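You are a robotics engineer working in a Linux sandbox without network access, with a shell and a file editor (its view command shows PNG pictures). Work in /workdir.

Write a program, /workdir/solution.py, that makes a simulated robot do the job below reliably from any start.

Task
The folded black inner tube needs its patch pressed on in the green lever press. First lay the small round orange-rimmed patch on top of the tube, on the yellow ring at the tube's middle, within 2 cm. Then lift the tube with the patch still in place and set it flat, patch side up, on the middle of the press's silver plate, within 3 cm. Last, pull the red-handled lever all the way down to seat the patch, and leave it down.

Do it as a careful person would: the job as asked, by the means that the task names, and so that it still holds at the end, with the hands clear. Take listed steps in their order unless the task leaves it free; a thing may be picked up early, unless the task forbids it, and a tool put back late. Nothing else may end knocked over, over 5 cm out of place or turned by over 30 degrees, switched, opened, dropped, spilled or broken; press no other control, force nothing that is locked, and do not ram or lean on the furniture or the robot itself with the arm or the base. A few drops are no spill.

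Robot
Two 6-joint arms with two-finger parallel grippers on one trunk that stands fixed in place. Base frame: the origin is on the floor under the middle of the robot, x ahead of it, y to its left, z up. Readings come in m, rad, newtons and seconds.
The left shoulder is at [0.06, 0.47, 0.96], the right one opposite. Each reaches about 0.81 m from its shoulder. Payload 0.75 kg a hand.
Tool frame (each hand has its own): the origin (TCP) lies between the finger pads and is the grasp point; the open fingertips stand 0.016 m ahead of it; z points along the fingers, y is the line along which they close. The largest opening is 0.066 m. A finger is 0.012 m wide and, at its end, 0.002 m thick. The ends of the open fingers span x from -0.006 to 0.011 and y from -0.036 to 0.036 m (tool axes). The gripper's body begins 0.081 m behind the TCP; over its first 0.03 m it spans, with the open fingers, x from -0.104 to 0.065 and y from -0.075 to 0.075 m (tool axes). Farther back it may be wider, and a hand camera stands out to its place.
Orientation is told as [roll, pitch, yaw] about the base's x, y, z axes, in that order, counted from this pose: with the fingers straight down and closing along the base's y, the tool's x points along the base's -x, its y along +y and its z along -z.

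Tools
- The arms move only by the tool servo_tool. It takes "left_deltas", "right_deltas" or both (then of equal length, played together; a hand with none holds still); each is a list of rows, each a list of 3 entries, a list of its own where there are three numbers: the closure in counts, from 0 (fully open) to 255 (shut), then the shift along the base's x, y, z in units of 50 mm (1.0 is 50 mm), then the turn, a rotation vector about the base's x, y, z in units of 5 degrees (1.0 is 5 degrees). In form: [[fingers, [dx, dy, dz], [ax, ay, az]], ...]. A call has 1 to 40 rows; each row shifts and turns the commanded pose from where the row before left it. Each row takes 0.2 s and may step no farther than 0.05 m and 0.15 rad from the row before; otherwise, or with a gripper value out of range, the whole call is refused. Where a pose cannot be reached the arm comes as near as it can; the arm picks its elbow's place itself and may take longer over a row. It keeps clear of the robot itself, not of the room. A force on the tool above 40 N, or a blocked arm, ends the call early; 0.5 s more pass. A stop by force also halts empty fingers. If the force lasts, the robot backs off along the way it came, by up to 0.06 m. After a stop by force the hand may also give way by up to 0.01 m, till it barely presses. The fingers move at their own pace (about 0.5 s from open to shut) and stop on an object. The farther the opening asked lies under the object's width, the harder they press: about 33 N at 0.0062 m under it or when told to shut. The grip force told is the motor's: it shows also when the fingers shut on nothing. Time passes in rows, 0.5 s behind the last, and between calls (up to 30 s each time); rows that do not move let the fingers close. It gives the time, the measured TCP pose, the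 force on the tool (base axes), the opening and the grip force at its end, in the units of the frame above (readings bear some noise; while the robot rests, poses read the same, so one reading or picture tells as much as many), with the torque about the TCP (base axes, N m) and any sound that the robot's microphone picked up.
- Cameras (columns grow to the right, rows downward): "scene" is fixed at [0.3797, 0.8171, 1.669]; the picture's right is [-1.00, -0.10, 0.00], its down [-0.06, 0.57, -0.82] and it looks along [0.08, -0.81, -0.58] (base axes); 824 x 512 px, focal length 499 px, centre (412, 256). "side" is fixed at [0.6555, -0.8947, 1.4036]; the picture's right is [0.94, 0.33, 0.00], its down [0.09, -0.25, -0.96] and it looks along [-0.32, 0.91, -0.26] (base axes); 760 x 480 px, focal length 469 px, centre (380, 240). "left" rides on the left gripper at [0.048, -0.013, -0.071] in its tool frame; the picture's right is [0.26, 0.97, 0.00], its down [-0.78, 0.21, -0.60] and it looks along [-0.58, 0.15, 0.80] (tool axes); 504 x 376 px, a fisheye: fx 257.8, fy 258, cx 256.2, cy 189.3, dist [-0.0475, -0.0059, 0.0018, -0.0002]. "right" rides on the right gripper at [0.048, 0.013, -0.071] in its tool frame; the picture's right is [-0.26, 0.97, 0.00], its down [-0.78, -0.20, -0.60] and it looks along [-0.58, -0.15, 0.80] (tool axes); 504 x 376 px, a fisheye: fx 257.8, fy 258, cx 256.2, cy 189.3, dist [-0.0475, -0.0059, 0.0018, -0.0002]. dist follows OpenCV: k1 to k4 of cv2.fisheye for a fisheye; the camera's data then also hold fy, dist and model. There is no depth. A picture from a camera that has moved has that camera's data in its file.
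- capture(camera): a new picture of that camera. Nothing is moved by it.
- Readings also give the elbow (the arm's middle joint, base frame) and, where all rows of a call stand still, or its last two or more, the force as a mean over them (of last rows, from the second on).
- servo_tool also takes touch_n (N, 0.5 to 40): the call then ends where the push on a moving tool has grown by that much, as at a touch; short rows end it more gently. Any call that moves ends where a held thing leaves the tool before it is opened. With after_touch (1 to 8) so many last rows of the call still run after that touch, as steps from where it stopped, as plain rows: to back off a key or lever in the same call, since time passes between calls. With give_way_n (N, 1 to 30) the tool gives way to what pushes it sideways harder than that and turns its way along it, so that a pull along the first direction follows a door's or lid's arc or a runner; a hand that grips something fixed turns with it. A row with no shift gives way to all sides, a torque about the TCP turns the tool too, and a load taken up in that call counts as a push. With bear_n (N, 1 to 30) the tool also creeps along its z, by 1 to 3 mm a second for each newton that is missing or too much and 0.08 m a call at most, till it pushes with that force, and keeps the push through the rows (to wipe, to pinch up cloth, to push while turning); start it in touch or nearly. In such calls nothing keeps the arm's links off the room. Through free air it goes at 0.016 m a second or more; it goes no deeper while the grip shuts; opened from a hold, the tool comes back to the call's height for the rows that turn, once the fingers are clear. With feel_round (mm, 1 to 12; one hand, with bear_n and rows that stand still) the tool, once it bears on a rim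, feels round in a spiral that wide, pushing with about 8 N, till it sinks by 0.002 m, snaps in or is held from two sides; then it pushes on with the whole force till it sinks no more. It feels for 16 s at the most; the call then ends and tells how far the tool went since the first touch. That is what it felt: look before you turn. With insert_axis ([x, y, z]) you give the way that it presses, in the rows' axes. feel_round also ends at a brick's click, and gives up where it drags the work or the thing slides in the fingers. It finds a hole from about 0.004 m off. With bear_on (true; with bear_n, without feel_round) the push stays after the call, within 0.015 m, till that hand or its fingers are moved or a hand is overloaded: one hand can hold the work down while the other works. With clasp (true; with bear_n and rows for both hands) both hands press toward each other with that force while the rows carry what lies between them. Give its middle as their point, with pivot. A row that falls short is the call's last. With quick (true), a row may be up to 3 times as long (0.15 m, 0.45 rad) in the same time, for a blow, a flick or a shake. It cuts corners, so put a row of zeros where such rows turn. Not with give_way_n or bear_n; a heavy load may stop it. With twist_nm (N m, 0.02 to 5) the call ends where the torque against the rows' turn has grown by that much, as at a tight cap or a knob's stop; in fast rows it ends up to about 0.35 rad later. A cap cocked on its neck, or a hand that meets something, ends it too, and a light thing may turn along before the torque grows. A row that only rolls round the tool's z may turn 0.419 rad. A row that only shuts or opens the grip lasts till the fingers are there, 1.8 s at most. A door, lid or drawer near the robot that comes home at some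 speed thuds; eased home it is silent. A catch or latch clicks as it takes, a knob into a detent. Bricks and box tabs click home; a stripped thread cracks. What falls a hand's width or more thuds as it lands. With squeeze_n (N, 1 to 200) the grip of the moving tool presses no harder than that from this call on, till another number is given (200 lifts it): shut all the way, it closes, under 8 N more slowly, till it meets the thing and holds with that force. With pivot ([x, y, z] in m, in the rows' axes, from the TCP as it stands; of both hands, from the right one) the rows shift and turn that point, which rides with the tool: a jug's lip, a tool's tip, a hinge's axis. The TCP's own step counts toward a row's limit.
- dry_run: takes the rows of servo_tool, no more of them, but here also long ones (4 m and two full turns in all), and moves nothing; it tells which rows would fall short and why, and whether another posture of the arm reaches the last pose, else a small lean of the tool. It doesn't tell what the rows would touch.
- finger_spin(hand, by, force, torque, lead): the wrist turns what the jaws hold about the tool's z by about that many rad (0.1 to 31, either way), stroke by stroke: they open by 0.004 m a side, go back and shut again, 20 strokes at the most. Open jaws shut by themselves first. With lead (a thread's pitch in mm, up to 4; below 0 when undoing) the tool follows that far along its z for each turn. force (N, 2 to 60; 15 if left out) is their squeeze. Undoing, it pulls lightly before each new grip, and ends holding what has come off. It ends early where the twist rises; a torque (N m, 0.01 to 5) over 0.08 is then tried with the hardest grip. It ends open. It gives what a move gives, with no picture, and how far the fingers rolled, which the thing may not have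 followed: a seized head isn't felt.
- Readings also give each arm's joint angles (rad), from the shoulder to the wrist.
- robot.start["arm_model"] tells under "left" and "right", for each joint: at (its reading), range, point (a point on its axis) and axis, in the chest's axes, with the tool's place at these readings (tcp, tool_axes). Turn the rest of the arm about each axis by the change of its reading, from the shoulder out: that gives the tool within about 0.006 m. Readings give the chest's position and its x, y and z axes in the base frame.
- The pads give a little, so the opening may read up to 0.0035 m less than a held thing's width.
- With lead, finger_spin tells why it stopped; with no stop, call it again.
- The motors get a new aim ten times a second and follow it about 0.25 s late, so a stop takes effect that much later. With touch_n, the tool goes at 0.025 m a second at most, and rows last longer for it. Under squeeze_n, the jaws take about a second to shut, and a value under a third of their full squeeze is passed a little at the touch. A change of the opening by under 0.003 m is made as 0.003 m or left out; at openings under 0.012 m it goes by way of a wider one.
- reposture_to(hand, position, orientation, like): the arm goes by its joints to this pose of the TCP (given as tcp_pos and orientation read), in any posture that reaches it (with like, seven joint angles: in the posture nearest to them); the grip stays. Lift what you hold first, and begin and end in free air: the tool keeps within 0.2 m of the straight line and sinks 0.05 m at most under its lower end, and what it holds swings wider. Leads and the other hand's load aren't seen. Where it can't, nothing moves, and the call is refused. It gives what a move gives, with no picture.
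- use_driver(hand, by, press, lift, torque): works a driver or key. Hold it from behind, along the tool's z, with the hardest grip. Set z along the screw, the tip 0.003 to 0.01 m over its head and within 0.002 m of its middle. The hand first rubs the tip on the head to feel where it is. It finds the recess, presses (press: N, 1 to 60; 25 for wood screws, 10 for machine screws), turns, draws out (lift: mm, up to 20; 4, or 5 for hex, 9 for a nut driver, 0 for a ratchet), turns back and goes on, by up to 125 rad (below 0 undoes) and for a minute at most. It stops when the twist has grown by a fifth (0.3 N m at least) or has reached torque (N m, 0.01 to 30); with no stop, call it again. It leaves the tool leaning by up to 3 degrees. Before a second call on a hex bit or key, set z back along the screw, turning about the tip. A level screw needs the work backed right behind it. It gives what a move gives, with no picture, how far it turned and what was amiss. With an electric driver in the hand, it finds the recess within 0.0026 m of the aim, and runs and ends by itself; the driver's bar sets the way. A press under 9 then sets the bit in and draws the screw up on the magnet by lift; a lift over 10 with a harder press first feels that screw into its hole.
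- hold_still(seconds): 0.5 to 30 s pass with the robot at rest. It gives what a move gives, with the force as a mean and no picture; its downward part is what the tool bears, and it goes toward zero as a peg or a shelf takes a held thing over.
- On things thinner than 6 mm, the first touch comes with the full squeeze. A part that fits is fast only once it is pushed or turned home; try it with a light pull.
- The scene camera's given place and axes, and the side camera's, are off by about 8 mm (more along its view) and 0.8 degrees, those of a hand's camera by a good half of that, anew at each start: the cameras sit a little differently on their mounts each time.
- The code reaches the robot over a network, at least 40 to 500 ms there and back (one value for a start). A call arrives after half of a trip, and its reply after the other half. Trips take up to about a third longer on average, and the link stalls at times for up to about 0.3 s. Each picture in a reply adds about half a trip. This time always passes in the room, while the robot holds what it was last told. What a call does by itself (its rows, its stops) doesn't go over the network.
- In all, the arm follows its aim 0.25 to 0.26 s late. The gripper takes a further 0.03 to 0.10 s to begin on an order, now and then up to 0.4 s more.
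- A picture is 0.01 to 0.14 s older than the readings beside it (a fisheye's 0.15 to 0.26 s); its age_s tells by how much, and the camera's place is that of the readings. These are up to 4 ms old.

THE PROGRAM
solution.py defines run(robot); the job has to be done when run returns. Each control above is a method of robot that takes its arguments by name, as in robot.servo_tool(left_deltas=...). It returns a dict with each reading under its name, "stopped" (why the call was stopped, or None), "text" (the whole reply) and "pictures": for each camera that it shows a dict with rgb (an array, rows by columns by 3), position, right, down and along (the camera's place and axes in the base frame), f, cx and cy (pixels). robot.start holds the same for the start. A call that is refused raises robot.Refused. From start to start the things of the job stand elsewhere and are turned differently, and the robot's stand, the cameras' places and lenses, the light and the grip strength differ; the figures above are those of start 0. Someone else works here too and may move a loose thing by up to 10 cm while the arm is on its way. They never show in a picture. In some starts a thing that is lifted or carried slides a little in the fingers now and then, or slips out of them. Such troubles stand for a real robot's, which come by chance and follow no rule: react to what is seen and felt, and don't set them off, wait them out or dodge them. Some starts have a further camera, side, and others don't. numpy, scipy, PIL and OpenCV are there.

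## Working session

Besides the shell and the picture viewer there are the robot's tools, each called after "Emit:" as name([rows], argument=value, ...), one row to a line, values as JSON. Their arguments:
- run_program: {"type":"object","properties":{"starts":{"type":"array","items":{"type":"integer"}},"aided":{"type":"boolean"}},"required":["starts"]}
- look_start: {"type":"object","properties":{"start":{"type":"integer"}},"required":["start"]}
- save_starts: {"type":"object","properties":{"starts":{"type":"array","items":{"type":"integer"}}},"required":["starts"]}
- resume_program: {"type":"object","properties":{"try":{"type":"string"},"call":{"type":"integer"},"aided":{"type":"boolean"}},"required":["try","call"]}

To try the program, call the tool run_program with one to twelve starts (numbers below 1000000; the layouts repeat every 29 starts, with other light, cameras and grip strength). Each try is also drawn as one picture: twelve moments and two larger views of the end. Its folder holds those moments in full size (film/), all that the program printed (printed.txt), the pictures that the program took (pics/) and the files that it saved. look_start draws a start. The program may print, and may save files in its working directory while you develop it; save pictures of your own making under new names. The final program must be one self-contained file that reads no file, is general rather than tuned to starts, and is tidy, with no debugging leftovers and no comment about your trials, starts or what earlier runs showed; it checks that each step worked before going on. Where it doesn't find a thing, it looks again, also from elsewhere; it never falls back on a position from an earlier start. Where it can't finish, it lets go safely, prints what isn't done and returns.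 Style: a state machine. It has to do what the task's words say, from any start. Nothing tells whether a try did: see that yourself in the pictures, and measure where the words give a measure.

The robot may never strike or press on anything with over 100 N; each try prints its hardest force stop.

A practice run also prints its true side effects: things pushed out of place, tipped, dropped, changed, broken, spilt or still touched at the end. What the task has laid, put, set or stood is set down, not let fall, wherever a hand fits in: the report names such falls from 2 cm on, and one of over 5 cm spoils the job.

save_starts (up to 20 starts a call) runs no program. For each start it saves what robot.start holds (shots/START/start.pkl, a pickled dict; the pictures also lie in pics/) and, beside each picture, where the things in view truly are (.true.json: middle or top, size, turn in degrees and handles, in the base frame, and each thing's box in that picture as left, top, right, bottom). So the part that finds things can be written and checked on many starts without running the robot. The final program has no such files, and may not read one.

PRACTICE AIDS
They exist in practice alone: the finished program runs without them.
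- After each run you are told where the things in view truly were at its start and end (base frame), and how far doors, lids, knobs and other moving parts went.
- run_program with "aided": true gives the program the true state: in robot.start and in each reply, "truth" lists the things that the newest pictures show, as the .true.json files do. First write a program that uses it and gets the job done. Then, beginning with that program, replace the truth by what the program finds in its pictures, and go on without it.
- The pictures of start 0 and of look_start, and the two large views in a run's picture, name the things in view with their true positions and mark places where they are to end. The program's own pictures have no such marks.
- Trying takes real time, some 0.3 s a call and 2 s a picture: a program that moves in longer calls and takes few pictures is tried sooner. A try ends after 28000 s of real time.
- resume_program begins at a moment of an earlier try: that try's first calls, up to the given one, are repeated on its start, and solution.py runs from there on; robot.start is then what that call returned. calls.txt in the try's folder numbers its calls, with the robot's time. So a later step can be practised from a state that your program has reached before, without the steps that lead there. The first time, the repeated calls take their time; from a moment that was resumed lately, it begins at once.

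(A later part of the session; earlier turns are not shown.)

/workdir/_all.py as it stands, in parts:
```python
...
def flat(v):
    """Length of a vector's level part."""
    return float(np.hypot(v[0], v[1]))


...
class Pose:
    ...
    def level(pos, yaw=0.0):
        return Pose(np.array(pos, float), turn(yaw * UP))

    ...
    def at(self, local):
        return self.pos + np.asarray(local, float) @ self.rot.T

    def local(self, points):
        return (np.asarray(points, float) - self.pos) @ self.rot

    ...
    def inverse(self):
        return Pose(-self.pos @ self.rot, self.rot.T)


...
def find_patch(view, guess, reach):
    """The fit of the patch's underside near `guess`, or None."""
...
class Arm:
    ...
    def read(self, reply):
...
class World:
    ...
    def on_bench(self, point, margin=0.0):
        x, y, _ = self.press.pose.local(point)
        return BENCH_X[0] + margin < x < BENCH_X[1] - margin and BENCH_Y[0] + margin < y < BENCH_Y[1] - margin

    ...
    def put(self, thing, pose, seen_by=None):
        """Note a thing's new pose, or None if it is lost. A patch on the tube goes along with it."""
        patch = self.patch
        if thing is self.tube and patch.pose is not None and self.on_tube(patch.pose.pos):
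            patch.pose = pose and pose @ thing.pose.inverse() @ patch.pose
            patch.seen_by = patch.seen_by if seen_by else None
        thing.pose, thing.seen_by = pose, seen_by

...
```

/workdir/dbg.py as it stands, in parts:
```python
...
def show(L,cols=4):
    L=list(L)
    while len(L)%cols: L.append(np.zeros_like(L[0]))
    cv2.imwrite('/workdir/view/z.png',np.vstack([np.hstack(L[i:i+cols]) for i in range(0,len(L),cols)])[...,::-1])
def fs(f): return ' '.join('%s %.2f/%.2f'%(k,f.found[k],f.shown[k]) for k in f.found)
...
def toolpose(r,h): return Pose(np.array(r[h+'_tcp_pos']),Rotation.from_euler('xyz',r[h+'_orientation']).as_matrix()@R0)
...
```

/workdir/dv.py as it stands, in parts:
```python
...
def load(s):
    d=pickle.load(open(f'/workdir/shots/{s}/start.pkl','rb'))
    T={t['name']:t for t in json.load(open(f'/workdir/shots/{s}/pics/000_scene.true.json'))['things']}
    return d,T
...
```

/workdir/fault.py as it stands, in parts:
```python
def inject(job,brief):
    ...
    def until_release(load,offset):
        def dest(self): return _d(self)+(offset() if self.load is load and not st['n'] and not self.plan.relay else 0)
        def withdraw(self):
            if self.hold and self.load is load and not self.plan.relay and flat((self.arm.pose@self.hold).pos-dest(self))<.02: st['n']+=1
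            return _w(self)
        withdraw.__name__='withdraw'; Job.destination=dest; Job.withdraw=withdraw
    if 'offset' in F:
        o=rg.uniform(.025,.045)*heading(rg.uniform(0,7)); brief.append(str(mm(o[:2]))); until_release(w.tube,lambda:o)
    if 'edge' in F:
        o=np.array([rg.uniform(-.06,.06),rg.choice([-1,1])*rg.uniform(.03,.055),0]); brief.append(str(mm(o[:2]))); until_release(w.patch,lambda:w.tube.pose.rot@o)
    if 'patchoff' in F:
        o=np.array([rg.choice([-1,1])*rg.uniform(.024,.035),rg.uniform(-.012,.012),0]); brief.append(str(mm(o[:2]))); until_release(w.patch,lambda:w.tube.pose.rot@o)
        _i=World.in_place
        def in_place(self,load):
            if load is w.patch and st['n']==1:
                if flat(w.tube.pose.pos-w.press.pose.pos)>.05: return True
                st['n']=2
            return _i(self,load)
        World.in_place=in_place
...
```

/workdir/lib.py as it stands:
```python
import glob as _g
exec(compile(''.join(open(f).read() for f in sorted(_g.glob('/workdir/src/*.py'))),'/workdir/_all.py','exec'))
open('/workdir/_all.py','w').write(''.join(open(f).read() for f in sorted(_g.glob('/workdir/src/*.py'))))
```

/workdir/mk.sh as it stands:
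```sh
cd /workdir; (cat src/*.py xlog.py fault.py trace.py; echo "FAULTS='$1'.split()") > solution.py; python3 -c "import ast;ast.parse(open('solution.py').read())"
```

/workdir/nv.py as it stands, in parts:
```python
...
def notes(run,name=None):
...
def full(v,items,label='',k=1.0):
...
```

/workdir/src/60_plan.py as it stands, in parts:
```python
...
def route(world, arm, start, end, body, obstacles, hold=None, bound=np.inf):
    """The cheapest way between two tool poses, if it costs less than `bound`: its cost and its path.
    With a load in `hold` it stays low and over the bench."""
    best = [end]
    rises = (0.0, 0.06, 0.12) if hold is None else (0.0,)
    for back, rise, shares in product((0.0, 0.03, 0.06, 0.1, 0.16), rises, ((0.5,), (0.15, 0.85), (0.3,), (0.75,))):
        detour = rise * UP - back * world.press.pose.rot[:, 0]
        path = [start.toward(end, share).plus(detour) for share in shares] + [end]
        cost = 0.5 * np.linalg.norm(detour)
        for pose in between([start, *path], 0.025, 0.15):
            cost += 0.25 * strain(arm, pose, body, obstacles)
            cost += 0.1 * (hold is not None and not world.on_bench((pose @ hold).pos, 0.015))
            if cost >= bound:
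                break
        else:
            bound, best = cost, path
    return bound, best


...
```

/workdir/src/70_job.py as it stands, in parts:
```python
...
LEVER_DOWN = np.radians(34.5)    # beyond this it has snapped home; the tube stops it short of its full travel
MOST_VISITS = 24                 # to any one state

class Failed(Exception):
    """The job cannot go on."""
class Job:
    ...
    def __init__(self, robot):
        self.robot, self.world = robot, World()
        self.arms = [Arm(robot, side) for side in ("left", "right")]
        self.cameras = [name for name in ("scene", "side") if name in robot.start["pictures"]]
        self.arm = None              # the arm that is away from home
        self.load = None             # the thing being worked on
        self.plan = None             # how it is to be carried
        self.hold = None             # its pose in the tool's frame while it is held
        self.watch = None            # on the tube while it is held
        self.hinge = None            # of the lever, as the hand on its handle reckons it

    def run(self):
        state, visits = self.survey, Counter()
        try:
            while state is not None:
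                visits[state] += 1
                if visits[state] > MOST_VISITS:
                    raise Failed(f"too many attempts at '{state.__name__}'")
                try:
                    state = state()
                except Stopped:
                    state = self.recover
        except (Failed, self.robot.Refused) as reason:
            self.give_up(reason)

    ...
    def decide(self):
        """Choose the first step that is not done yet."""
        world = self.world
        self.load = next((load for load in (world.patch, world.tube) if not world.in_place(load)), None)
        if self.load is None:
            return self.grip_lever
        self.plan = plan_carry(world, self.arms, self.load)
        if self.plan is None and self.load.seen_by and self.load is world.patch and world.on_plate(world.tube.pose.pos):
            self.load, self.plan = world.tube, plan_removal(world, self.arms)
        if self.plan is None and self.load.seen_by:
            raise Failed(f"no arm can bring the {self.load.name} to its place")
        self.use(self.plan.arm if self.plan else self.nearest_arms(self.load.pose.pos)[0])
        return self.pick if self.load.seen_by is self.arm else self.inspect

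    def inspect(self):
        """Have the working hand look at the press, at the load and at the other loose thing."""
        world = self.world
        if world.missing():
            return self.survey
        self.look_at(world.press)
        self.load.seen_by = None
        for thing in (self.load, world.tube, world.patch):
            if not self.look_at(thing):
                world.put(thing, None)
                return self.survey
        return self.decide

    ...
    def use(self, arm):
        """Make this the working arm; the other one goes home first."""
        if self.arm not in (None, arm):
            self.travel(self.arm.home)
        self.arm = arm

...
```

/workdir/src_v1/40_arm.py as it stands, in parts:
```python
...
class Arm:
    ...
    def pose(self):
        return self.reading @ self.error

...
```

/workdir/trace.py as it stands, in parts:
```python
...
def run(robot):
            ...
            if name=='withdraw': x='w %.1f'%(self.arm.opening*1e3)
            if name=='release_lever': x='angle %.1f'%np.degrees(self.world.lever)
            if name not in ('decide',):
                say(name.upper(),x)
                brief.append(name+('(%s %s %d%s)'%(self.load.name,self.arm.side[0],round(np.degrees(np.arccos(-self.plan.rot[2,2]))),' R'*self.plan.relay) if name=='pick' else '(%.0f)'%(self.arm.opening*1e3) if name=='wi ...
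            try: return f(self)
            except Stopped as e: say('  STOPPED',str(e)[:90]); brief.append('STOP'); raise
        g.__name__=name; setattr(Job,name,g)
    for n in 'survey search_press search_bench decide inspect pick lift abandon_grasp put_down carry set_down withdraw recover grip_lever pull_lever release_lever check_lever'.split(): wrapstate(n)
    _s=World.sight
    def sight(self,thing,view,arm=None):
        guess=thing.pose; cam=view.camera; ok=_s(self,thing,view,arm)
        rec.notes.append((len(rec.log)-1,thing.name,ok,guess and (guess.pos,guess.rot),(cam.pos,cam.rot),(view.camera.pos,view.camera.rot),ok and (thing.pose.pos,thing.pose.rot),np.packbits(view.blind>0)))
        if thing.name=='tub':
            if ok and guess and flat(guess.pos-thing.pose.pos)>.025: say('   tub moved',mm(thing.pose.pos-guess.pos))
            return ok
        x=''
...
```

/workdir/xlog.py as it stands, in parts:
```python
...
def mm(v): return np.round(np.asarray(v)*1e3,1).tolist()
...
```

```bash
cd /workdir && cat > t_slip.py <<'E'
from dbg import *
import glob
for d in sorted(glob.glob('runs/01[0-7]_start*')):
    try: L=pickle.load(open(d+'/log.pkl','rb'))
    except Exception: continue
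    T={}; off={}; pend=None
    for i,(n,k,r) in enumerate(L):
        for t in r.get('truth') or []: T[t['name']]=t
        if pend and n=='capture' and any(t['name']==pend[0] for t in r.get('truth') or []):
            t=T[pend[0]]; print(d[5:],pend[3],pend[0][:12],'held last',pend[1],'hand-predicted',pend[2].round(3),'landed',t['centre'][:2],'dist',mm(flat(np.array(t['centre'][:2])-pend[2])),'tilt',t['tilt'],'edge',mm(t['centre'][0]-T['vulcaniser plate']['top'][0]+.14)); pend=None
        if n=='servo_tool':
            h='left' if 'left_deltas' in k else 'right'; w=r[h+'_gripper_width']
            if r['stopped'] and 'left the tool' in r['text'] and h in off:
                nm,hold,last=off[h]; pend=(nm,last,toolpose(r,h).at(hold)[:2],i)
            lastr=r; lasth=h
        if n=='capture' and k['camera'] in('left','right') and i>3:
            w=lastr[lasth+'_gripper_width']; nm='tube patch' if .039<w<.047 else 'folded inner tube' if .004<w<.009 else None
            if nm and nm in T: off[lasth]=(nm,toolpose(lastr,lasth).local(T[nm]['centre']),T[nm]['centre'][:2])
E
python3 t_slip.py
```

```text
Traceback (most recent call last):
  File "/workdir/t_slip.py", line 10, in <module>
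    t=T[pend[0]]; print(d[5:],pend[3],pend[0][:12],'held last',pend[1],'hand-predicted',pend[2].round(3),'landed',t['centre'][:2],'dist',mm(flat(np.array(t['centre'][:2])-pend[2])),'tilt',t['tilt'],'edge',mm(t['centre'][0]-T['vulcaniser plate']['top'][0]+.14)); pend=None
                                                                                                                                         ^^
NameError: name 'mm' is not defined. Did you mean: 'nm'?
```

```bash
cd /workdir && sed -i 's/^import glob$/import glob\nmm=lambda v:round(float(v)*1e3)/' t_slip.py && python3 t_slip.py
```

```text
010_start0 112 folded inner held last [0.568, 0.213] hand-predicted [0.554 0.23 ] landed [0.544, 0.223] dist 12 tilt 0 edge 94
013_start2 22 tube patch held last [0.544, -0.048] hand-predicted [ 0.544 -0.044] landed [0.545, -0.044] dist 1 tilt 0 edge 45
013_start2 49 tube patch held last [0.549, -0.051] hand-predicted [0.564 0.019] landed [0.572, 0.017] dist 8 tilt 0 edge 72
013_start7 52 folded inner held last [0.525, -0.063] hand-predicted [ 0.499 -0.049] landed [0.508, -0.047] dist 9 tilt 0 edge 108
014_start10 48 folded inner held last [0.634, -0.054] hand-predicted [ 0.636 -0.054] landed [0.639, -0.053] dist 4 tilt 0 edge 189
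014_start11 23 tube patch held last [0.533, -0.022] hand-predicted [ 0.516 -0.014] landed [0.522, -0.027] dist 15 tilt 0 edge 72
014_start11 47 tube patch held last [0.522, -0.03] hand-predicted [0.554 0.031] landed [0.546, 0.021] dist 13 tilt 0 edge 96
015_start20 57 folded inner held last [0.561, -0.09] hand-predicted [ 0.515 -0.065] landed [0.529, -0.063] dist 14 tilt 0 edge 129
015_start23 18 tube patch held last [0.361, -0.154] hand-predicted [ 0.408 -0.124] landed [0.393, -0.133] dist 17 tilt 0 edge 93
015_start25 84 folded inner held last [0.585, 0.249] hand-predicted [0.531 0.19 ] landed [0.586, 0.25] dist 81 tilt 0 edge 136
015_start26 48 folded inner held last [0.491, -0.036] hand-predicted [ 0.493 -0.036] landed [0.49, -0.03] dist 7 tilt 0 edge 90
016_start32 30 tube patch held last [0.479, -0.079] hand-predicted [ 0.478 -0.078] landed [0.479, -0.08] dist 2 tilt 0 edge 179
016_start34 25 tube patch held last [0.523, -0.009] hand-predicted [0.562 0.002] landed [0.543, -0.002] dist 19 tilt 0 edge 93
017_start39 46 folded inner held last [0.635, -0.055] hand-predicted [ 0.636 -0.056] landed [0.635, -0.052] dist 4 tilt 0 edge 185
017_start41 27 tube patch held last [0.419, 0.042] hand-predicted [0.378 0.083] landed [0.243, 0.107] dist 137 tilt 0 edge -157
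017_start45 70 folded inner held last [0.334, -0.078] hand-predicted [ 0.335 -0.079] landed [0.334, -0.074] dist 5 tilt 0 edge 34
```

```bash
cd /workdir && tail -8 runs/017_start41/trace.txt; python3 - <<'E'
from nv import *
for n in notes('017_start41','patch'):
    if n['ok'] and n['idx']>30:
        v=n['view']; p=v.camera@n['cam2'].inverse()@n['res']; f=find_patch(v,Pose.level([.6,.18,.88]),.33); print(n['idx'],n['res'].pos,f and fs(f),f and f.pose.pos, f and np.degrees(f.pose.tilt))
        show([full(v,[(f.pose,patch_model,None)],'',2.0)],1)
E
```

```text
 53 106.7    saw tube err [-0.7, -1.2] cam [-0.0, 2.0, 1.0]
 53 106.7    no patch 
 56 117.5    saw press  cam [1.0, 1.0, -0.0]
 56 117.5    saw tube err [3.9, 1.9] cam [-2.0, -0.0, 1.0]
 56 117.5    no patch 
 59 130.3    saw press  cam [-4.0, 2.0, -2.0]
 59 130.3    saw tube err [-0.7, 2.2] cam [0.0, 0.0, -2.0]
 59 130.3    saw patch err [559.7, -146.3] cam [-0.0, 0.0, -0.0]
59 [ 0.79727705 -0.02979505  0.88      ] rim 0.75/1.00 core 0.72/1.00 [ 0.79304053 -0.02832104  0.88048993] 5.227822206739958
```

View /workdir/view/z.png

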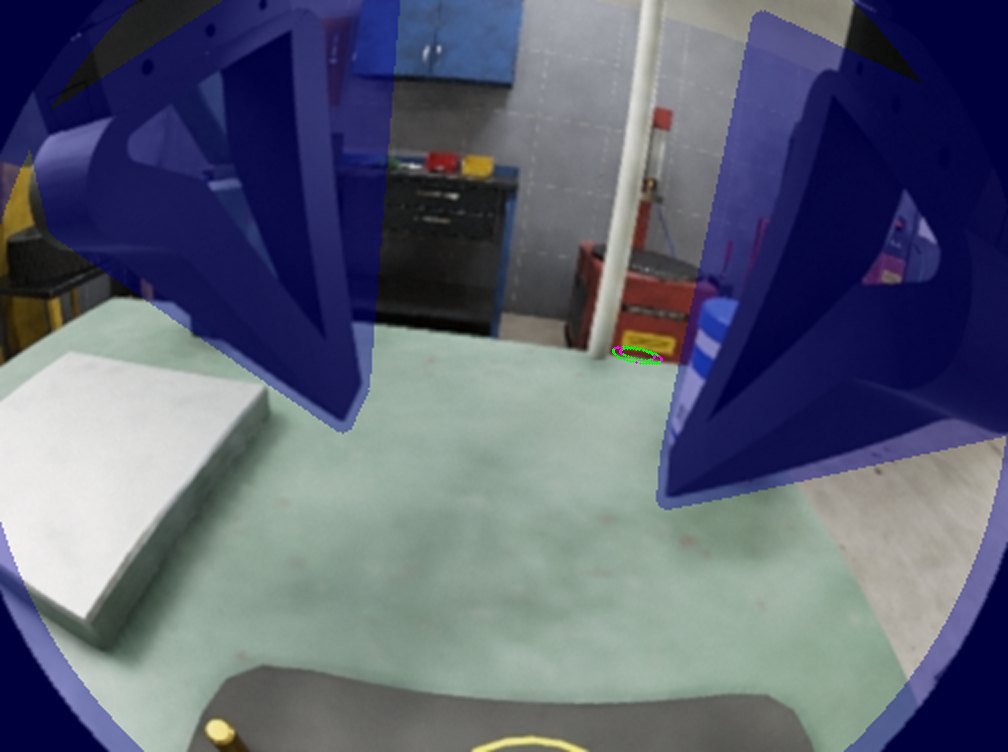

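```bash
cd /workdir && python3 - <<'E'
def sub(f,a,b):
    s=open(f).read(); assert s.count(a)==1,(f,a,s.count(a)); open(f,'w').write(s.replace(a,b))
sub('src/60_plan.py','cost += 0.1 * (hold is not None and not world.on_bench((pose @ hold).pos, 0.015))','cost += 0.3 * (hold is not None and not world.on_bench((pose @ hold).pos, 0.015))')
f='src/70_job.py'
sub(f,'MOST_VISITS = 24 ','MOST_VISITS = 30 ')
sub(f,'''        self.hinge = None            # of the lever, as the hand on its handle reckons it
''','''        self.hinge = None            # of the lever, as the hand on its handle reckons it
        self.visits = Counter()      # to each state
''')
sub(f,'''        state, visits = self.survey, Counter()
''','''        state = self.survey
''')
sub(f,'''                visits[state] += 1
                if visits[state] > MOST_VISITS:''','''                self.visits[state] += 1
                if self.visits[state] > MOST_VISITS:''')
sub(f,'''            raise Failed(f"no arm can bring the {self.load.name} to its place")
''','''            return self.look_again
''')
sub(f,'''    def inspect(self):''','''    def look_again(self):
        """Doubt a sighting for which there is no plan, and seek the load afresh."""
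        if self.visits[self.look_again] > 2:
            raise Failed(f"no arm can bring the {self.load.name} to its place")
        self.use(None)
        self.world.put(self.load, None)
        return self.survey

    def inspect(self):''')
sub('trace.py',"release_lever check_lever'","release_lever check_lever look_again check_tube finish'")
# the injected goal stays over the bench
sub('fault.py',"until_release(w.patch,lambda:w.tube.pose.rot@o)\n    if 'patchoff'","until_release(w.patch,lambda:w.tube.pose.rot@(o if w.on_bench(w.tube.pose.at(o),.03) else -o))\n    if 'patchoff'")
sub('fault.py',"if load is w.patch and st['n']==1:","if load is w.patch and st['n']==1 and load.seen_by:")
E
sh mk.sh "patchoff" && OMP_NUM_THREADS=1 timeout 570 python3 t_plan2.py | cut -c1-220
```

```text
patch 110 112 relays 15
tube 116 116 relays 24
17 patch [ 0.491 -0.007] [ 0.703 -0.075] worst 0.0 NONE
17 patch [ 0.491 -0.007] [ 0.667 -0.075] worst 0.0 NONE

21 tube [0.712 0.077] [ 0.628 -0.097] worst 2.2 r* c2.25 tilt 44 az 33>45 st 0.90>0.91 gap 169>209 | l  c1.81 tilt 55 az -73>-16 st 0.87>0.99 gap 86>82 | l  c0.67 tilt 55 az -10>43 st 0.92>0.77 gap 39>24
28 tube [0.673 0.028] [ 0.597 -0.125] worst 1.9 r* c1.94 tilt 38 az 32>42 st 0.86>0.90 gap 118>138 | l  c1.55 tilt 55 az -60>-20 st 0.87>0.98 gap 120>83 | l  c0.60 tilt 50 az -15>54 st 0.93>0.88 gap 37>17
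```

Emit:
run_program(starts=[38,39,42,43,44,45], aided=true)

```text
start 38: the program ran to its end; ended at 398 s after 281 calls; force stops 3, the hardest at 40 N; side effects: none; picture: runs/020_start38/film.png
truly, at the start (base frame, m): tube patch middle [0.631, -0.141, 0.881], turned 52.0 degrees; folded inner tube middle [0.587, 0.037, 0.897], turned 90.0 degrees; vulcaniser plate top [0.64, 0.25, 0.9], turned -90.0 degrees; tube vulcaniser clamp lever middle [0.709, 0.25, 1.116], turned to 0.0 degrees (shut 0.0, open 40.0); tube vulcaniser switch middle [0.486, 0.37, 0.83], turned to 0.0 degrees (shut 0.0, open 90.0)
truly, at the end (base frame, m): tube patch middle [0.641, 0.253, 0.909], turned 109.0 degrees; folded inner tube middle [0.639, 0.252, 0.917], turned 145.0 degrees; vulcaniser plate top [0.64, 0.25, 0.9], turned -90.0 degrees; tube vulcaniser clamp lever middle [0.68, 0.25, 1.009], turned to 38.0 degrees (shut 0.0, open 40.0); tube vulcaniser switch middle [0.486, 0.37, 0.83], turned to 0.0 degrees (shut 0.0, open 90.0)
truly, parts that move: tube vulcaniser clamp lever turns from 0 (shut) to 40 (open) degrees: 0 at the start, 0 to 38.1 on the way, 38 at the end; tube vulcaniser switch turns from 0 (shut) to 90 (open) degrees: 0 at the start, 0 to 0 on the way, 0 at the end
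Done: the patch is on the tube, the tube is on the plate and the lever is down.
FAULT:patchoff [32.3, -11.9] survey inspect pick(patch r 50) lift carry set_down withdraw(42) inspect pick(patch r 50) lift carry set_down withdraw(42) inspect pick(patch r 50) withdraw(58) inspect pick(patch r 50) lift carry STOP recover withdraw(33) inspect pick(patch r 50) lift carry set_down withdraw(42) inspect inspect inspect pick(patch r 50) lift carry set_down withdraw(42) STOP recover STOP recover inspect inspect pick(tube l 50) lift carry set_down withdraw(6) inspect pick(tube l 50 R) lift carry set_down withdraw(6) inspect pick(patch l 38) lift carry set_down withdraw(42) inspect pick(tube l 50) lift carry set_down withdraw(6) inspect grip_lever pull_lever release_lever(40) check_lever H37.6 finish
t 398 believed misses 2.4 1.8 mounts [True, True]

start 39: the program ran to its end; ended at 320 s after 189 calls; force stops 3, the hardest at 40 N; side effects: none; picture: runs/020_start39/film.png
truly, at the start (base frame, m): tube patch middle [0.516, -0.103, 0.881], turned 39.0 degrees; folded inner tube middle [0.634, -0.054, 0.897], turned 90.0 degrees; vulcaniser plate top [0.59, 0.25, 0.9], turned -90.0 degrees; tube vulcaniser clamp lever middle [0.659, 0.25, 1.116], turned to 0.0 degrees (shut 0.0, open 40.0); tube vulcaniser switch middle [0.436, 0.37, 0.83], turned to 0.0 degrees (shut 0.0, open 90.0)
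truly, at the end (base frame, m): tube patch middle [0.587, 0.248, 0.909], turned 106.0 degrees; folded inner tube middle [0.585, 0.248, 0.917], turned 144.0 degrees; vulcaniser plate top [0.59, 0.25, 0.9], turned -90.0 degrees; tube vulcaniser clamp lever middle [0.63, 0.25, 1.009], turned to 38.0 degrees (shut 0.0, open 40.0); tube vulcaniser switch middle [0.436, 0.37, 0.83], turned to 0.0 degrees (shut 0.0, open 90.0)
truly, parts that move: tube vulcaniser clamp lever turns from 0 (shut) to 40 (open) degrees: 0 at the start, 0 to 38.1 on the way, 38 at the end; tube vulcaniser switch turns from 0 (shut) to 90 (open) degrees: 0 at the start, 0 to 0 on the way, 0 at the end
Done: the patch is on the tube, the tube is on the plate and the lever is down.
FAULT:patchoff [28.1, 0.6] survey inspect pick(patch r 50) lift carry set_down withdraw(42) inspect inspect pick(tube l 55) lift carry set_down withdraw(6) inspect pick(tube l 50 R) lift carry set_down withdraw(6) inspect pick(patch l 30) lift carry set_down STOP recover withdraw(33) inspect pick(tube l 50) lift carry set_down withdraw(6) inspect grip_lever pull_lever release_lever(38) check_lever H34.5 grip_lever H36.3 H36.4 pull_lever release_lever(37) check_lever H35.6 finish
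t 320 believed misses 0.9 4.4 mounts [True, True]

start 42: the program ran to its end; ended at 271 s after 219 calls; force stops 0; side effects: none; picture: runs/020_start42/film.png
truly, at the start (base frame, m): tube patch middle [0.589, -0.068, 0.881], turned -149.0 degrees; folded inner tube middle [0.486, 0.061, 0.897], turned 90.0 degrees; vulcaniser plate top [0.59, 0.3, 0.9], turned -90.0 degrees; tube vulcaniser clamp lever middle [0.659, 0.3, 1.116], turned to 0.0 degrees (shut 0.0, open 40.0); tube vulcaniser switch middle [0.436, 0.42, 0.83], turned to 0.0 degrees (shut 0.0, open 90.0)
truly, at the end (base frame, m): tube patch middle [0.589, 0.306, 0.909], turned -101.0 degrees; folded inner tube middle [0.584, 0.303, 0.917], turned 155.0 degrees; vulcaniser plate top [0.59, 0.3, 0.9], turned -90.0 degrees; tube vulcaniser clamp lever middle [0.63, 0.3, 1.009], turned to 38.0 degrees (shut 0.0, open 40.0); tube vulcaniser switch middle [0.436, 0.42, 0.83], turned to 0.0 degrees (shut 0.0, open 90.0)
truly, parts that move: tube vulcaniser clamp lever turns from 0 (shut) to 40 (open) degrees: 0 at the start, 0 to 38.1 on the way, 38 at the end; tube vulcaniser switch turns from 0 (shut) to 90 (open) degrees: 0 at the start, 0 to 0 on the way, 0 at the end
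Done: the patch is on the tube, the tube is on the plate and the lever is down.
FAULT:patchoff [31.5, 6.9] survey inspect pick(patch r 44) withdraw(58) inspect pick(patch r 50) lift carry STOP recover withdraw(32) inspect pick(patch r 50) lift carry STOP recover withdraw(32) inspect pick(patch r 50) lift carry set_down withdraw(42) inspect inspect pick(tube l 50) lift carry set_down withdraw(6) inspect pick(tube l 50 R) lift carry set_down withdraw(6) inspect pick(patch l 22) lift carry set_down withdraw(42) inspect pick(tube l 50) lift carry set_down withdraw(6) inspect grip_lever pull_lever release_lever(40) check_lever H35.6 finish
t 271 believed misses 6.4 4.1 mounts [True, True]

start 43: the program ran to its end; ended at 288 s after 173 calls; force stops 0; side effects: none; picture: runs/020_start43/film.png
truly, at the start (base frame, m): tube patch middle [0.391, -0.154, 0.881], turned 139.0 degrees; folded inner tube middle [0.354, -0.01, 0.897], turned 90.0 degrees; vulcaniser plate top [0.44, 0.2, 0.9], turned -90.0 degrees; tube vulcaniser clamp lever middle [0.509, 0.2, 1.116], turned to 0.0 degrees (shut 0.0, open 40.0); tube vulcaniser switch middle [0.286, 0.32, 0.83], turned to 0.0 degrees (shut 0.0, open 90.0)
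truly, at the end (base frame, m): tube patch middle [0.442, 0.204, 0.909], turned -121.0 degrees; folded inner tube middle [0.439, 0.208, 0.917], turned 158.0 degrees; vulcaniser plate top [0.44, 0.2, 0.9], turned -90.0 degrees; tube vulcaniser clamp lever middle [0.48, 0.2, 1.009], turned to 38.0 degrees (shut 0.0, open 40.0); tube vulcaniser switch middle [0.286, 0.32, 0.83], turned to 0.0 degrees (shut 0.0, open 90.0)
truly, parts that move: tube vulcaniser clamp lever turns from 0 (shut) to 40 (open) degrees: 0 at the start, 0 to 38.1 on the way, 38 at the end; tube vulcaniser switch turns from 0 (shut) to 90 (open) degrees: 0 at the start, 0 to 0 on the way, 0 at the end
Done: the patch is on the tube, the tube is on the plate and the lever is down.
FAULT:patchoff [24.5, -9.9] survey inspect pick(patch r 22) withdraw(58) inspect pick(patch r 22) lift carry set_down withdraw(42) inspect inspect pick(tube l 50) lift carry set_down withdraw(6) inspect pick(tube l 50 R) lift carry set_down withdraw(6) inspect pick(patch l 22) lift carry set_down withdraw(42) inspect pick(tube l 50) lift carry set_down withdraw(6) inspect grip_lever pull_lever release_lever(40) check_lever H- finish
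t 287 believed misses 6.0 7.7 mounts [True, True]

start 44: the program ran to its end; ended at 217 s after 160 calls; force stops 1, the hardest at 40 N; side effects: none; picture: runs/020_start44/film.png
truly, at the start (base frame, m): tube patch middle [0.628, -0.148, 0.881], turned -90.0 degrees; folded inner tube middle [0.492, -0.029, 0.897], turned 90.0 degrees; vulcaniser plate top [0.54, 0.2, 0.9], turned -90.0 degrees; tube vulcaniser clamp lever middle [0.609, 0.2, 1.116], turned to 0.0 degrees (shut 0.0, open 40.0); tube vulcaniser switch middle [0.386, 0.32, 0.83], turned to 0.0 degrees (shut 0.0, open 90.0)
truly, at the end (base frame, m): tube patch middle [0.538, 0.203, 0.909], turned -16.0 degrees; folded inner tube middle [0.534, 0.2, 0.917], turned 151.0 degrees; vulcaniser plate top [0.54, 0.2, 0.9], turned -90.0 degrees; tube vulcaniser clamp lever middle [0.58, 0.2, 1.009], turned to 38.1 degrees (shut 0.0, open 40.0); tube vulcaniser switch middle [0.386, 0.32, 0.83], turned to 0.0 degrees (shut 0.0, open 90.0)
truly, parts that move: tube vulcaniser clamp lever turns from 0 (shut) to 40 (open) degrees: 0 at the start, 0 to 38.1 on the way, 38.1 at the end; tube vulcaniser switch turns from 0 (shut) to 90 (open) degrees: 0 at the start, 0 to 0 on the way, 0 at the end
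Done: the patch is on the tube, the tube is on the plate and the lever is down.
FAULT:patchoff [26.1, 1.4] survey inspect pick(patch r 38) lift carry set_down withdraw(42) inspect inspect pick(tube l 50) lift carry set_down withdraw(6) inspect pick(tube l 50 R) lift carry set_down withdraw(6) inspect pick(patch l 22) lift carry set_down withdraw(42) inspect pick(tube l 50) lift carry set_down withdraw(6) inspect grip_lever pull_lever release_lever(39) check_lever H35.9 finish
t 216 believed misses 3.8 4.6 mounts [True, True]

start 45: the program ran to its end; ended at 265 s after 201 calls; force stops 1, the hardest at 40 N; side effects: none; picture: runs/020_start45/film.png
truly, at the start (base frame, m): tube patch middle [0.456, -0.157, 0.881], turned -146.0 degrees; folded inner tube middle [0.335, -0.08, 0.897], turned 90.0 degrees; vulcaniser plate top [0.44, 0.2, 0.9], turned -90.0 degrees; tube vulcaniser clamp lever middle [0.509, 0.2, 1.116], turned to 0.0 degrees (shut 0.0, open 40.0); tube vulcaniser switch middle [0.286, 0.32, 0.83], turned to 0.0 degrees (shut 0.0, open 90.0)
truly, at the end (base frame, m): tube patch middle [0.439, 0.208, 0.909], turned -78.0 degrees; folded inner tube middle [0.434, 0.201, 0.917], turned 147.0 degrees; vulcaniser plate top [0.44, 0.2, 0.9], turned -90.0 degrees; tube vulcaniser clamp lever middle [0.48, 0.2, 1.009], turned to 38.1 degrees (shut 0.0, open 40.0)
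truly, parts that move: tube vulcaniser clamp lever turns from 0 (shut) to 40 (open) degrees: 0 at the start, 0 to 38.1 on the way, 38.1 at the end; tube vulcaniser switch turns from 0 (shut) to 90 (open) degrees: 0 at the start, 0 to 0 on the way, 0 at the end
Done: the patch is on the tube, the tube is on the plate and the lever is down.
FAULT:patchoff [-29.4, -5.5] survey inspect pick(patch r 22) lift carry set_down withdraw(43) inspect inspect pick(tube l 50) lift carry set_down withdraw(6) inspect pick(tube l 50 R) lift carry SAG SAG SAG SAG set_down SAG withdraw(6) inspect pick(patch l 22) lift carry set_down STOP recover withdraw(34) inspect pick(tube l 50) lift STOP recover withdraw(0) inspect pick(tube l 50) lift STOP recover withdraw(0) inspect pick(tube l 50) lift carry set_down withdraw(6) inspect grip_lever pull_lever release_lever(40) check_lever H43.9 finish
t 265 believed misses 8.3 4.7 mounts [True, True]
```

```bash
cd /workdir && sed -n 1,175p runs/020_start38/trace.txt | cut -c1-170
```

```text
  0   0.0 SURVEY 
  1   0.0    saw tube err [4.0, 1.6]
  1   0.0    saw patch err [7.3, 2.7]
  1   0.0 INSPECT 
  3   7.6    saw press  cam [-14.0, 8.0, -2.0]
  3   7.6    saw tube err [3.9, 3.9] cam [-2.0, -2.0, 3.0]
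  3   7.6    saw patch err [4.2, 4.0] cam [1.0, -0.0, -1.0]
  5  11.8    saw press  cam [-2.0, -2.0, -1.0]
  5  11.8    saw tube err [3.9, 6.2] cam [0.0, -4.0, 1.0]
  5  11.8    saw patch err [6.6, 6.8] cam [0.0, 0.0, -1.0]
  5  11.8 PICK patch right tilt 50 az 45 cost 0.46 
  8  16.4    saw patch err [4.6, 10.1] cam [0.0, -1.0, 2.0] tip [-32.0, -1.1, 33.3] roll 0.9
 10  18.3    saw patch err [5.4, 9.5] cam [-0.0, -1.0, 0.0] tip [-15.3, 1.2, 22.2] roll 0.2
 12  19.9    saw patch err [5.7, 9.4] cam [-0.0, -1.0, -0.0] tip [-6.7, 0.4, 7.5] roll 0.0
 14  21.6    saw patch err [6.0, 8.6] cam [-0.0, -0.0, 0.0] tip [0.0, -1.0, 0.7] roll -0.6
 14  21.6 LIFT 
 18  26.9    saw tube err [1.0, 9.0] cam [0.0, -0.0, 1.0] held-goal [34.7, -212.2, 17.7] tilt 0.2 w 41.9 z 0.906 true 0.905 1
 18  26.9 CARRY patch right tilt 50 az 45 cost 0.46 
 20  30.1    saw tube err [1.4, 9.4] cam [0.0, 0.0, 0.0] held-goal [46.0, -19.1, 26.0] tilt 0.4 w 41.9 z 0.906 true 0.905 1
 22  33.2    no tube  held-goal [1.8, -0.1, 28.1] tilt 0.2 w 41.9 z 0.908 true 0.907 2
 22  33.2 SET_DOWN 
 24  35.9    no tube  held-goal [-4.3, 1.6, 1.0] tilt 0.5 w 41.9 z 0.881 true 0.88 1
 24  35.9 WITHDRAW w 41.9
 27  40.7 INSPECT 
 29  42.9    no press 
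 29  42.9    saw tube err [6.5, 7.0] cam [-0.0, 0.0, -0.0]
 29  42.9    saw patch err [7.5, 3.6] cam [0.0, -0.0, -2.0]
 29  42.9 PICK patch right tilt 50 az 53 cost 0.54 
 32  47.5    saw patch err [4.4, 4.5] cam [0.0, 0.0, 1.0] tip [-31.6, 1.0, 39.8] roll 1.4
 34  49.4    saw patch err [4.6, 4.8] cam [-0.0, -0.0, -0.0] tip [-13.8, -0.7, 21.2] roll 0.1
 36  51.0    saw patch err [4.9, 5.5] cam [-0.0, -0.0, 0.0] tip [-7.0, 1.3, 6.8] roll -0.3
 38  52.6    saw patch err [5.4, 5.8] cam [0.0, -0.0, -0.0] tip [0.4, 0.5, 0.5] roll 0.2
 38  52.6 LIFT 
 42  57.9    no tube  held-goal [-64.2, -164.4, 19.2] tilt 0.4 w 41.9 z 0.907 true 0.907 1
 42  57.9 CARRY patch right tilt 50 az 53 cost 0.54 
 44  60.4    no tube  held-goal [0.5, -2.3, 28.4] tilt 1.1 w 41.9 z 0.908 true 0.909 2
 44  60.4 SET_DOWN 
 46  63.1    saw tube err [4.2, 12.8] cam [1.0, -0.0, 2.0] held-goal [-0.8, 2.8, 1.9] tilt 0.8 w 41.9 z 0.882 true 0.88 1
 46  63.1 WITHDRAW w 41.9
 49  67.8 INSPECT 
 51  70.4    no press 
 51  70.4    no tube 
 51  70.4    saw patch err [8.4, 3.3] cam [0.0, 0.0, -3.0]
 51  70.4 PICK patch right tilt 50 az 21 cost 0.60 
 54  74.9    saw patch err [6.2, 4.2] cam [-1.0, -1.0, -0.0] tip [-31.8, -7.6, 38.8] roll -1.0
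 56  76.7    saw patch err [5.8, 6.6] cam [-0.0, -0.0, 1.0]
 56  76.7 WITHDRAW w 58.0
 59  80.7 INSPECT 
 61  82.8    no press 
 61  82.8    saw tube err [3.7, 6.1] cam [-0.0, -0.0, 1.0]
 61  82.8    saw patch err [7.1, 6.4] cam [0.0, -0.0, -1.0]
 61  82.8 PICK patch right tilt 50 az 49 cost 0.47 
 64  87.3    saw patch err [6.2, 6.5] cam [-0.0, -0.0, -1.0] tip [-29.4, 0.8, 38.0] roll 0.6
 66  89.2    saw patch err [6.6, 6.5] cam [-0.0, -0.0, -0.0] tip [-14.9, 1.0, 21.3] roll -0.2
 68  90.8    saw patch err [7.2, 6.9] cam [0.0, -0.0, -0.0] tip [-6.9, 0.3, 6.1] roll -0.3
 70  92.5    saw patch err [7.8, 7.0] cam [0.0, -0.0, 0.0] tip [1.2, 0.5, 0.7] roll -0.3
 70  92.5 LIFT 
 74  97.5    saw tube err [4.0, 8.0] cam [0.0, 0.0, 1.0] held-goal [8.2, -182.6, 18.8] tilt 0.1 w 42.7 z 0.907 true 0.906 0
 74  97.5 CARRY patch right tilt 50 az 49 cost 0.47 
 75 100.0   STOPPED stopped in row 3 (right hand): the held thing left the tool; the commanded pose is now the
 75 100.0 RECOVER 
 75 100.0 WITHDRAW w 32.6
 78 103.6 INSPECT 
 80 105.8    no press 
 80 105.8    saw tube err [3.9, 6.6] cam [-0.0, -0.0, 0.0]
 80 105.8    saw patch err [8.0, 7.0] cam [0.0, 0.0, -1.0]
 80 105.8 PICK patch right tilt 50 az 49 cost 0.49 
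 83 110.3    saw patch err [7.2, 6.1] cam [-0.0, -0.0, -0.0] tip [-30.8, 4.4, 37.7] roll 1.2
 85 112.2    saw patch err [7.4, 6.3] cam [-0.0, -0.0, -0.0] tip [-14.8, -1.7, 21.6] roll 0.3
 87 113.8    saw patch err [7.8, 6.3] cam [-0.0, -0.0, -0.0] tip [-5.5, -0.5, 8.3] roll -0.2
 89 115.5    saw patch err [8.5, 7.0] cam [0.0, -0.0, 0.0] tip [-1.5, -0.0, 0.4] roll 0.0
 89 115.5 LIFT 
 93 121.0    saw tube err [3.9, 7.4] cam [0.0, 0.0, 1.0] held-goal [6.3, -180.1, 18.0] tilt 0.4 w 41.9 z 0.906 true 0.905 1
 93 121.0 CARRY patch right tilt 50 az 49 cost 0.49 
 95 123.2    saw tube err [4.7, 8.6] cam [-0.0, 0.0, 0.0] held-goal [34.1, -5.2, 25.7] tilt 0.4 w 41.9 z 0.906 true 0.904 0
 97 125.3    no tube  held-goal [0.0, 1.0, 28.5] tilt 0.1 w 41.9 z 0.909 true 0.907 0
 97 125.3 SET_DOWN 
 99 128.0    no tube  held-goal [-3.5, -0.2, 1.5] tilt 0.6 w 41.9 z 0.882 true 0.88 1
 99 128.0 WITHDRAW w 41.9
102 132.7 INSPECT 
104 134.8    no press 
104 134.8    saw tube err [5.2, 8.0] cam [-0.0, -0.0, 1.0]
104 134.8    saw patch err [7.8, 5.7] cam [0.0, 1.0, -2.0]
105 141.3 INSPECT 
107 145.1    saw press  cam [-10.0, 5.0, 1.0]
107 145.1    saw tube err [0.6, -0.0] cam [0.0, 1.0, -0.0]
107 145.1    saw patch err [0.2, 1.3] cam [-0.0, -1.0, 0.0]
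109 150.3    no press 
109 150.3    saw tube err [8.8, 1.0] cam [0.0, -0.0, 0.0]
109 150.3    saw patch err [7.0, 2.2] cam [0.0, -0.0, 0.0]
110 157.4 INSPECT 
112 163.3    saw press  cam [1.0, 0.0, -1.0]
112 163.3    saw tube err [6.6, 3.0] cam [-1.0, -1.0, 1.0]
112 163.3    saw patch err [8.0, 3.2] cam [1.0, -0.0, -1.0]
114 166.7    saw press  cam [-1.0, -2.0, 1.0]
114 166.7    saw tube err [-7.9, 5.0] cam [-1.0, -2.0, 1.0]
114 166.7    saw patch err [1.4, 4.6] cam [-0.0, 0.0, -0.0]
114 166.7 PICK patch right tilt 50 az 54 cost 0.30 
117 170.9    saw patch err [1.5, 3.5] cam [0.0, 0.0, 1.0] tip [-29.0, -1.9, 38.4] roll 0.7
119 172.7    saw patch err [2.7, 4.9] cam [-0.0, 0.0, -1.0] tip [-14.7, 2.4, 20.6] roll 0.2
121 174.5    saw patch err [2.7, 4.6] cam [-0.0, 0.0, 0.0] tip [-4.9, 1.2, 9.3] roll 0.4
123 176.1    saw patch err [3.0, 4.6] cam [-0.0, -0.0, -0.0] tip [-1.2, -1.4, 0.6] roll -0.3
123 176.1 LIFT 
127 181.3    no tube  held-goal [-56.4, -163.8, 18.6] tilt 0.1 w 41.9 z 0.907 true 0.907 0
127 181.3 CARRY patch right tilt 50 az 54 cost 0.30 
129 184.8    no tube  held-goal [-35.5, -102.6, 14.4] tilt 0.4 w 41.9 z 0.902 true 0.902 1
131 188.0    saw tube err [0.7, 5.4] cam [0.0, -0.0, -0.0] held-goal [-24.4, -51.7, 15.3] tilt 0.3 w 41.9 z 0.903 true 0.902 0
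133 191.1    saw tube err [3.9, 6.3] cam [-0.0, -0.0, -1.0] held-goal [-12.5, -0.5, 15.1] tilt 0.5 w 41.9 z 0.903 true 0.902 0
133 191.1 SET_DOWN 
135 193.2    saw tube err [4.4, 5.5] cam [0.0, -0.0, -1.0] held-goal [0.0, -0.3, 9.3] tilt 0.4 w 41.9 z 0.897 true 0.897 0
137 195.4    saw tube err [4.1, 5.3] cam [0.0, -0.0, -0.0] held-goal [0.5, 0.7, -0.2] tilt 0.2 w 42.1 z 0.888 true 0.888 0
137 195.4 WITHDRAW w 42.1
139 198.8   STOPPED stopped in row 5 (right hand): the force on the tool passed its limit at 40 N (the reading
139 198.8 RECOVER 
140 200.1   STOPPED stopped in row 4 (right hand): the force on the tool passed its limit at 40 N (the reading
140 200.1 RECOVER 
142 203.0 INSPECT 
144 205.5    saw press  cam [4.0, -4.0, 0.0]
144 205.5    saw tube err [7.4, 1.6] cam [-1.0, 1.0, -1.0]
144 205.5    saw patch err [7.5, 3.7] cam [1.0, 1.0, -0.0]
145 212.5 INSPECT 
147 216.2    saw press  cam [0.0, 0.0, 2.0]
147 216.2    saw tube err [1.0, -1.8] cam [0.0, 0.0, -0.0]
147 216.2    saw patch err [2.8, -2.1] cam [-0.0, -0.0, 0.0]
149 220.7    saw press  cam [-4.0, -2.0, -1.0]
149 220.7    saw tube err [0.1, -0.5] cam [-0.0, 0.0, 0.0]
149 220.7    saw patch err [0.7, 0.0] cam [0.0, 0.0, -0.0]
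149 220.7 PICK tube left tilt 50 az -20 cost 0.51 
152 225.3    saw tube err [1.7, 1.3] cam [1.0, -0.0, 0.0] tip [-31.3, -1.5, 39.2] roll 0.3
154 227.4    saw tube err [2.1, 1.6] cam [0.0, 0.0, -1.0] tip [-16.7, -1.0, 23.2] roll 0.2
156 229.4    saw tube err [2.0, 2.2] cam [-0.0, -0.0, -0.0] tip [-8.2, -1.8, 8.9] roll -0.4
158 231.3    saw tube err [1.2, 1.7] cam [-0.0, -0.0, -0.0] tip [-3.3, 0.7, -0.2] roll -0.1
158 231.3 LIFT 
163 236.5    watch swing 1.7 held-goal [-53.0, -209.3, 18.5] z 0.919 tilt 0.3 w 5.9 err [-1.0, 0.7] true 0.916 1
163 236.5 CARRY tube left tilt 50 az -20 cost 0.51 
165 239.8    watch swing 0.7 held-goal [-67.6, -155.3, 24.2] z 0.924 tilt 0.9 w 5.9 err [-1.6, -0.6] true 0.921 2
167 242.2    watch swing 5.1 held-goal [-48.5, -87.6, 21.1] z 0.921 tilt 1.0 w 5.9 err [-5.8, -4.5] true 0.919 1
169 244.1    watch swing 4.7 held-goal [-32.2, -34.6, 19.9] z 0.920 tilt 0.5 w 5.9 err [-0.6, -1.2] true 0.919 0
171 246.1    watch swing 5.1 held-goal [-0.3, -1.2, 16.6] z 0.917 tilt 0.3 w 5.9 err [0.7, -1.2] true 0.915 1
171 246.1 SET_DOWN 
173 248.0    watch swing 5.6 held-goal [-0.5, 1.0, -0.0] z 0.900 tilt 0.2 w 5.9 err [0.4, -1.0] true 0.9 0
173 248.0 WITHDRAW w 5.9
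176 252.6 INSPECT 
178 256.0    saw press  cam [-0.0, 2.0, 1.0]
178 256.0    saw tube err [1.7, 0.3] cam [-0.0, 0.0, -0.0]
178 256.0    saw patch err [2.4, 0.2] cam [0.0, 0.0, -0.0]
178 256.0 PICK tube left tilt 50 az 39 cost 0.41 RELAY
181 265.1    saw tube err [-0.5, 1.5] cam [0.0, -0.0, 1.0] tip [-33.3, -4.2, 40.9] roll 1.2
183 267.4    saw tube err [-0.5, 1.7] cam [-0.0, 0.0, -0.0] tip [-17.6, 4.0, 20.7] roll 0.7
185 269.4    saw tube err [-0.9, 2.2] cam [-0.0, 0.0, -0.0] tip [-8.1, -0.1, 6.4] roll -0.2
187 271.4    saw tube err [-0.8, 2.1] cam [0.0, -0.0, -0.0] tip [-3.4, 1.2, -0.7] roll 0.1
187 271.4 LIFT 
192 275.9    watch swing 0.7 held-goal [98.5, 241.2, 38.8] z 0.919 tilt 0.0 w 5.9 err [-1.2, 0.1] true 0.917 0
192 275.9 CARRY tube left tilt 50 az 39 cost 0.41 RELAY
194 278.1    watch swing 0.7 held-goal [50.0, 191.2, 40.4] z 0.920 tilt 0.6 w 5.9 err [-0.8, 0.1] true 0.919 0
196 280.3    watch swing 1.2 held-goal [24.2, 122.2, 35.7] z 0.916 tilt 0.6 w 5.9 err [-1.2, 0.6] true 0.914 1
198 282.5    watch swing 1.2 held-goal [1.9, 59.5, 47.4] z 0.927 tilt 1.1 w 5.9 err [-1.2, 1.5] true 0.926 1
200 285.5    watch swing 1.2 held-goal [-1.1, 1.0, 26.8] z 0.907 tilt 1.2 w 5.9 err [-1.1, 1.9] true 0.904 1
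200 285.5 SET_DOWN 
202 287.9    watch swing 1.7 held-goal [1.5, 1.3, -0.5] z 0.880 tilt 0.3 w 5.9 err [-0.5, 2.3] true 0.88 0
202 287.9 WITHDRAW w 5.9
205 292.5 INSPECT 
207 295.1    saw press  cam [-1.0, -1.0, 0.0]
207 295.1    saw tube err [0.6, 0.0] cam [-0.0, 0.0, 0.0] tip [-18.0, -50.6, 108.1] roll -1.1
207 295.1    saw patch err [1.3, 0.4] cam [1.0, 0.0, -1.0]
207 295.1 PICK patch left tilt 38 az -42 cost 0.04 
210 298.8    saw patch err [0.6, 2.8] cam [-0.0, 0.0, -1.0] tip [-21.0, -0.2, 39.5] roll -0.0
212 300.4    saw patch err [0.5, 2.9] cam [-0.0, -0.0, 1.0] tip [-11.0, 0.5, 25.2] roll -0.1
214 302.1    saw patch err [0.7, 2.5] cam [-0.0, -0.0, 0.0] tip [-5.2, 0.2, 9.3] roll -0.1
216 303.8    saw patch err [0.7, 2.6] cam [-0.0, -0.0, 1.0] tip [0.7, -0.2, 0.4] roll -0.0
216 303.8 LIFT 
220 309.0    saw tube err [0.4, 2.5] cam [0.0, 0.0, -0.0] held-goal [8.6, 32.4, 17.8] tilt 0.3 w 41.9 z 0.906 true 0.905 1
220 309.0 CARRY patch left tilt 38 az -42 cost 0.04 
222 311.1    saw tube err [0.7, 2.4] cam [0.0, 0.0, 0.0] held-goal [-1.8, -0.0, 19.8] tilt 0.5 w 41.9 z 0.908 true 0.907 1
222 311.1 SET_DOWN 
```

```bash
cd /workdir && python3 - <<'E'
from dbg import *
L=pickle.load(open('runs/020_start38/log.pkl','rb'))
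for i in (134,136,138,139,140,141,142):
    n,k,r=L[i]; print(i,n,r.get('right_tcp_pos'),r.get('right_force'),r.get('right_joint angles'),r.get('right_gripper_width'),r['stopped'] and r['text'][:420])
    if n=='servo_tool': print('    ',np.round(np.sum([x[1] for x in k['right_deltas']],0)*50,1),len(k['right_deltas']))
E
ls runs/020_start38/film
```

```text
134 servo_tool [0.5933, 0.0658, 0.915] [-6.2, -6.0, 2.6] [0.796, 1.201, 0.0, 0.279, -0.044, 0.766, 0.103] 0.0419 None
     [14.9 -2.5 -6.1] 4
136 servo_tool [0.5939, 0.0663, 0.9056] [-9.4, -9.6, 6.0] [0.794, 1.225, 0.0, 0.26, -0.037, 0.766, 0.103] 0.0421 None
     [ -1.1  -0.9 -19.6] 4
138 servo_tool [0.5946, 0.0654, 0.9058] [-7.4, -8.9, 6.2] [0.794, 1.227, 0.0, 0.255, -0.042, 0.77, 0.105] 0.0581 None
     [0. 0. 0.] 1
139 servo_tool [0.5818, 0.0541, 0.9256] [-23.8, -24.8, -1.0] [0.794, 1.014, 0.0, 0.607, -0.035, 0.642, 0.101] 0.0581 t: 198.8
left_tcp_pos: [0.3072, 0.4704, 1.173]
left_orientation: [0.033, -0.075, -0.016]
left_force: [5.7, -0.2, 8.0]
left_torque: [0.0, 0.42, 0.0]
left_gripper_width: 0.0661
left_gripper_force: 0.0
left_joint angles: [0.026, -0.349, 0.0, 1.546, -0.035, 1.873, -0.002]
left_elbow: [0.013, 0.471, 1.2621]
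right_tcp_pos: [0.5818, 0.0541, 0.9256]
right_orientation: [0.066, -0.878, 0.679]
right_force: [-23.8, -24.8, -1.0]

     [-18.5 -19.1  69.7] 6
140 servo_tool [0.5695, 0.0568, 0.9202] [-24.8, -24.8, -1.1] [0.812, 0.979, 0.0, 0.688, -0.059, 0.613, 0.127] 0.0581 t: 200.1
left_tcp_pos: [0.3071, 0.4705, 1.173]
left_orientation: [0.031, -0.075, -0.016]
left_force: [-2.0, -0.6, -3.6]
left_torque: [0.09, -0.44, 0.05]
left_gripper_width: 0.0661
left_gripper_force: 0.1
left_joint angles: [0.024, -0.349, 0.0, 1.546, -0.033, 1.873, -0.002]
left_elbow: [0.013, 0.471, 1.2621]
right_tcp_pos: [0.5695, 0.0568, 0.9202]
right_orientation: [0.058, -0.864, 0.689]
right_force: [-24.8, -24.8, -
     [-26.7   1.   25.6] 5
141 servo_tool [0.5445, 0.0547, 0.9181] [24.3, 27.2, -2.5] [0.841, 0.895, 0.0, 0.836, -0.106, 0.586, 0.188] 0.0581 None
     [-26.7   1.   25.5] 5
142 servo_tool [0.5442, 0.0546, 0.9177] [24.7, 27.3, -0.5] [0.843, 0.892, 0.0, 0.846, -0.113, 0.576, 0.195] 0.0661 None
     [0. 0. 0.] 1
00_0s.png
01_22s.png
02_40s.png
03_63s.png
04_89s.png
05_112s.png
06_135s.png
07_176s.png
08_224s.png
09_278s.png
10_328s.png
11_398s.png
```

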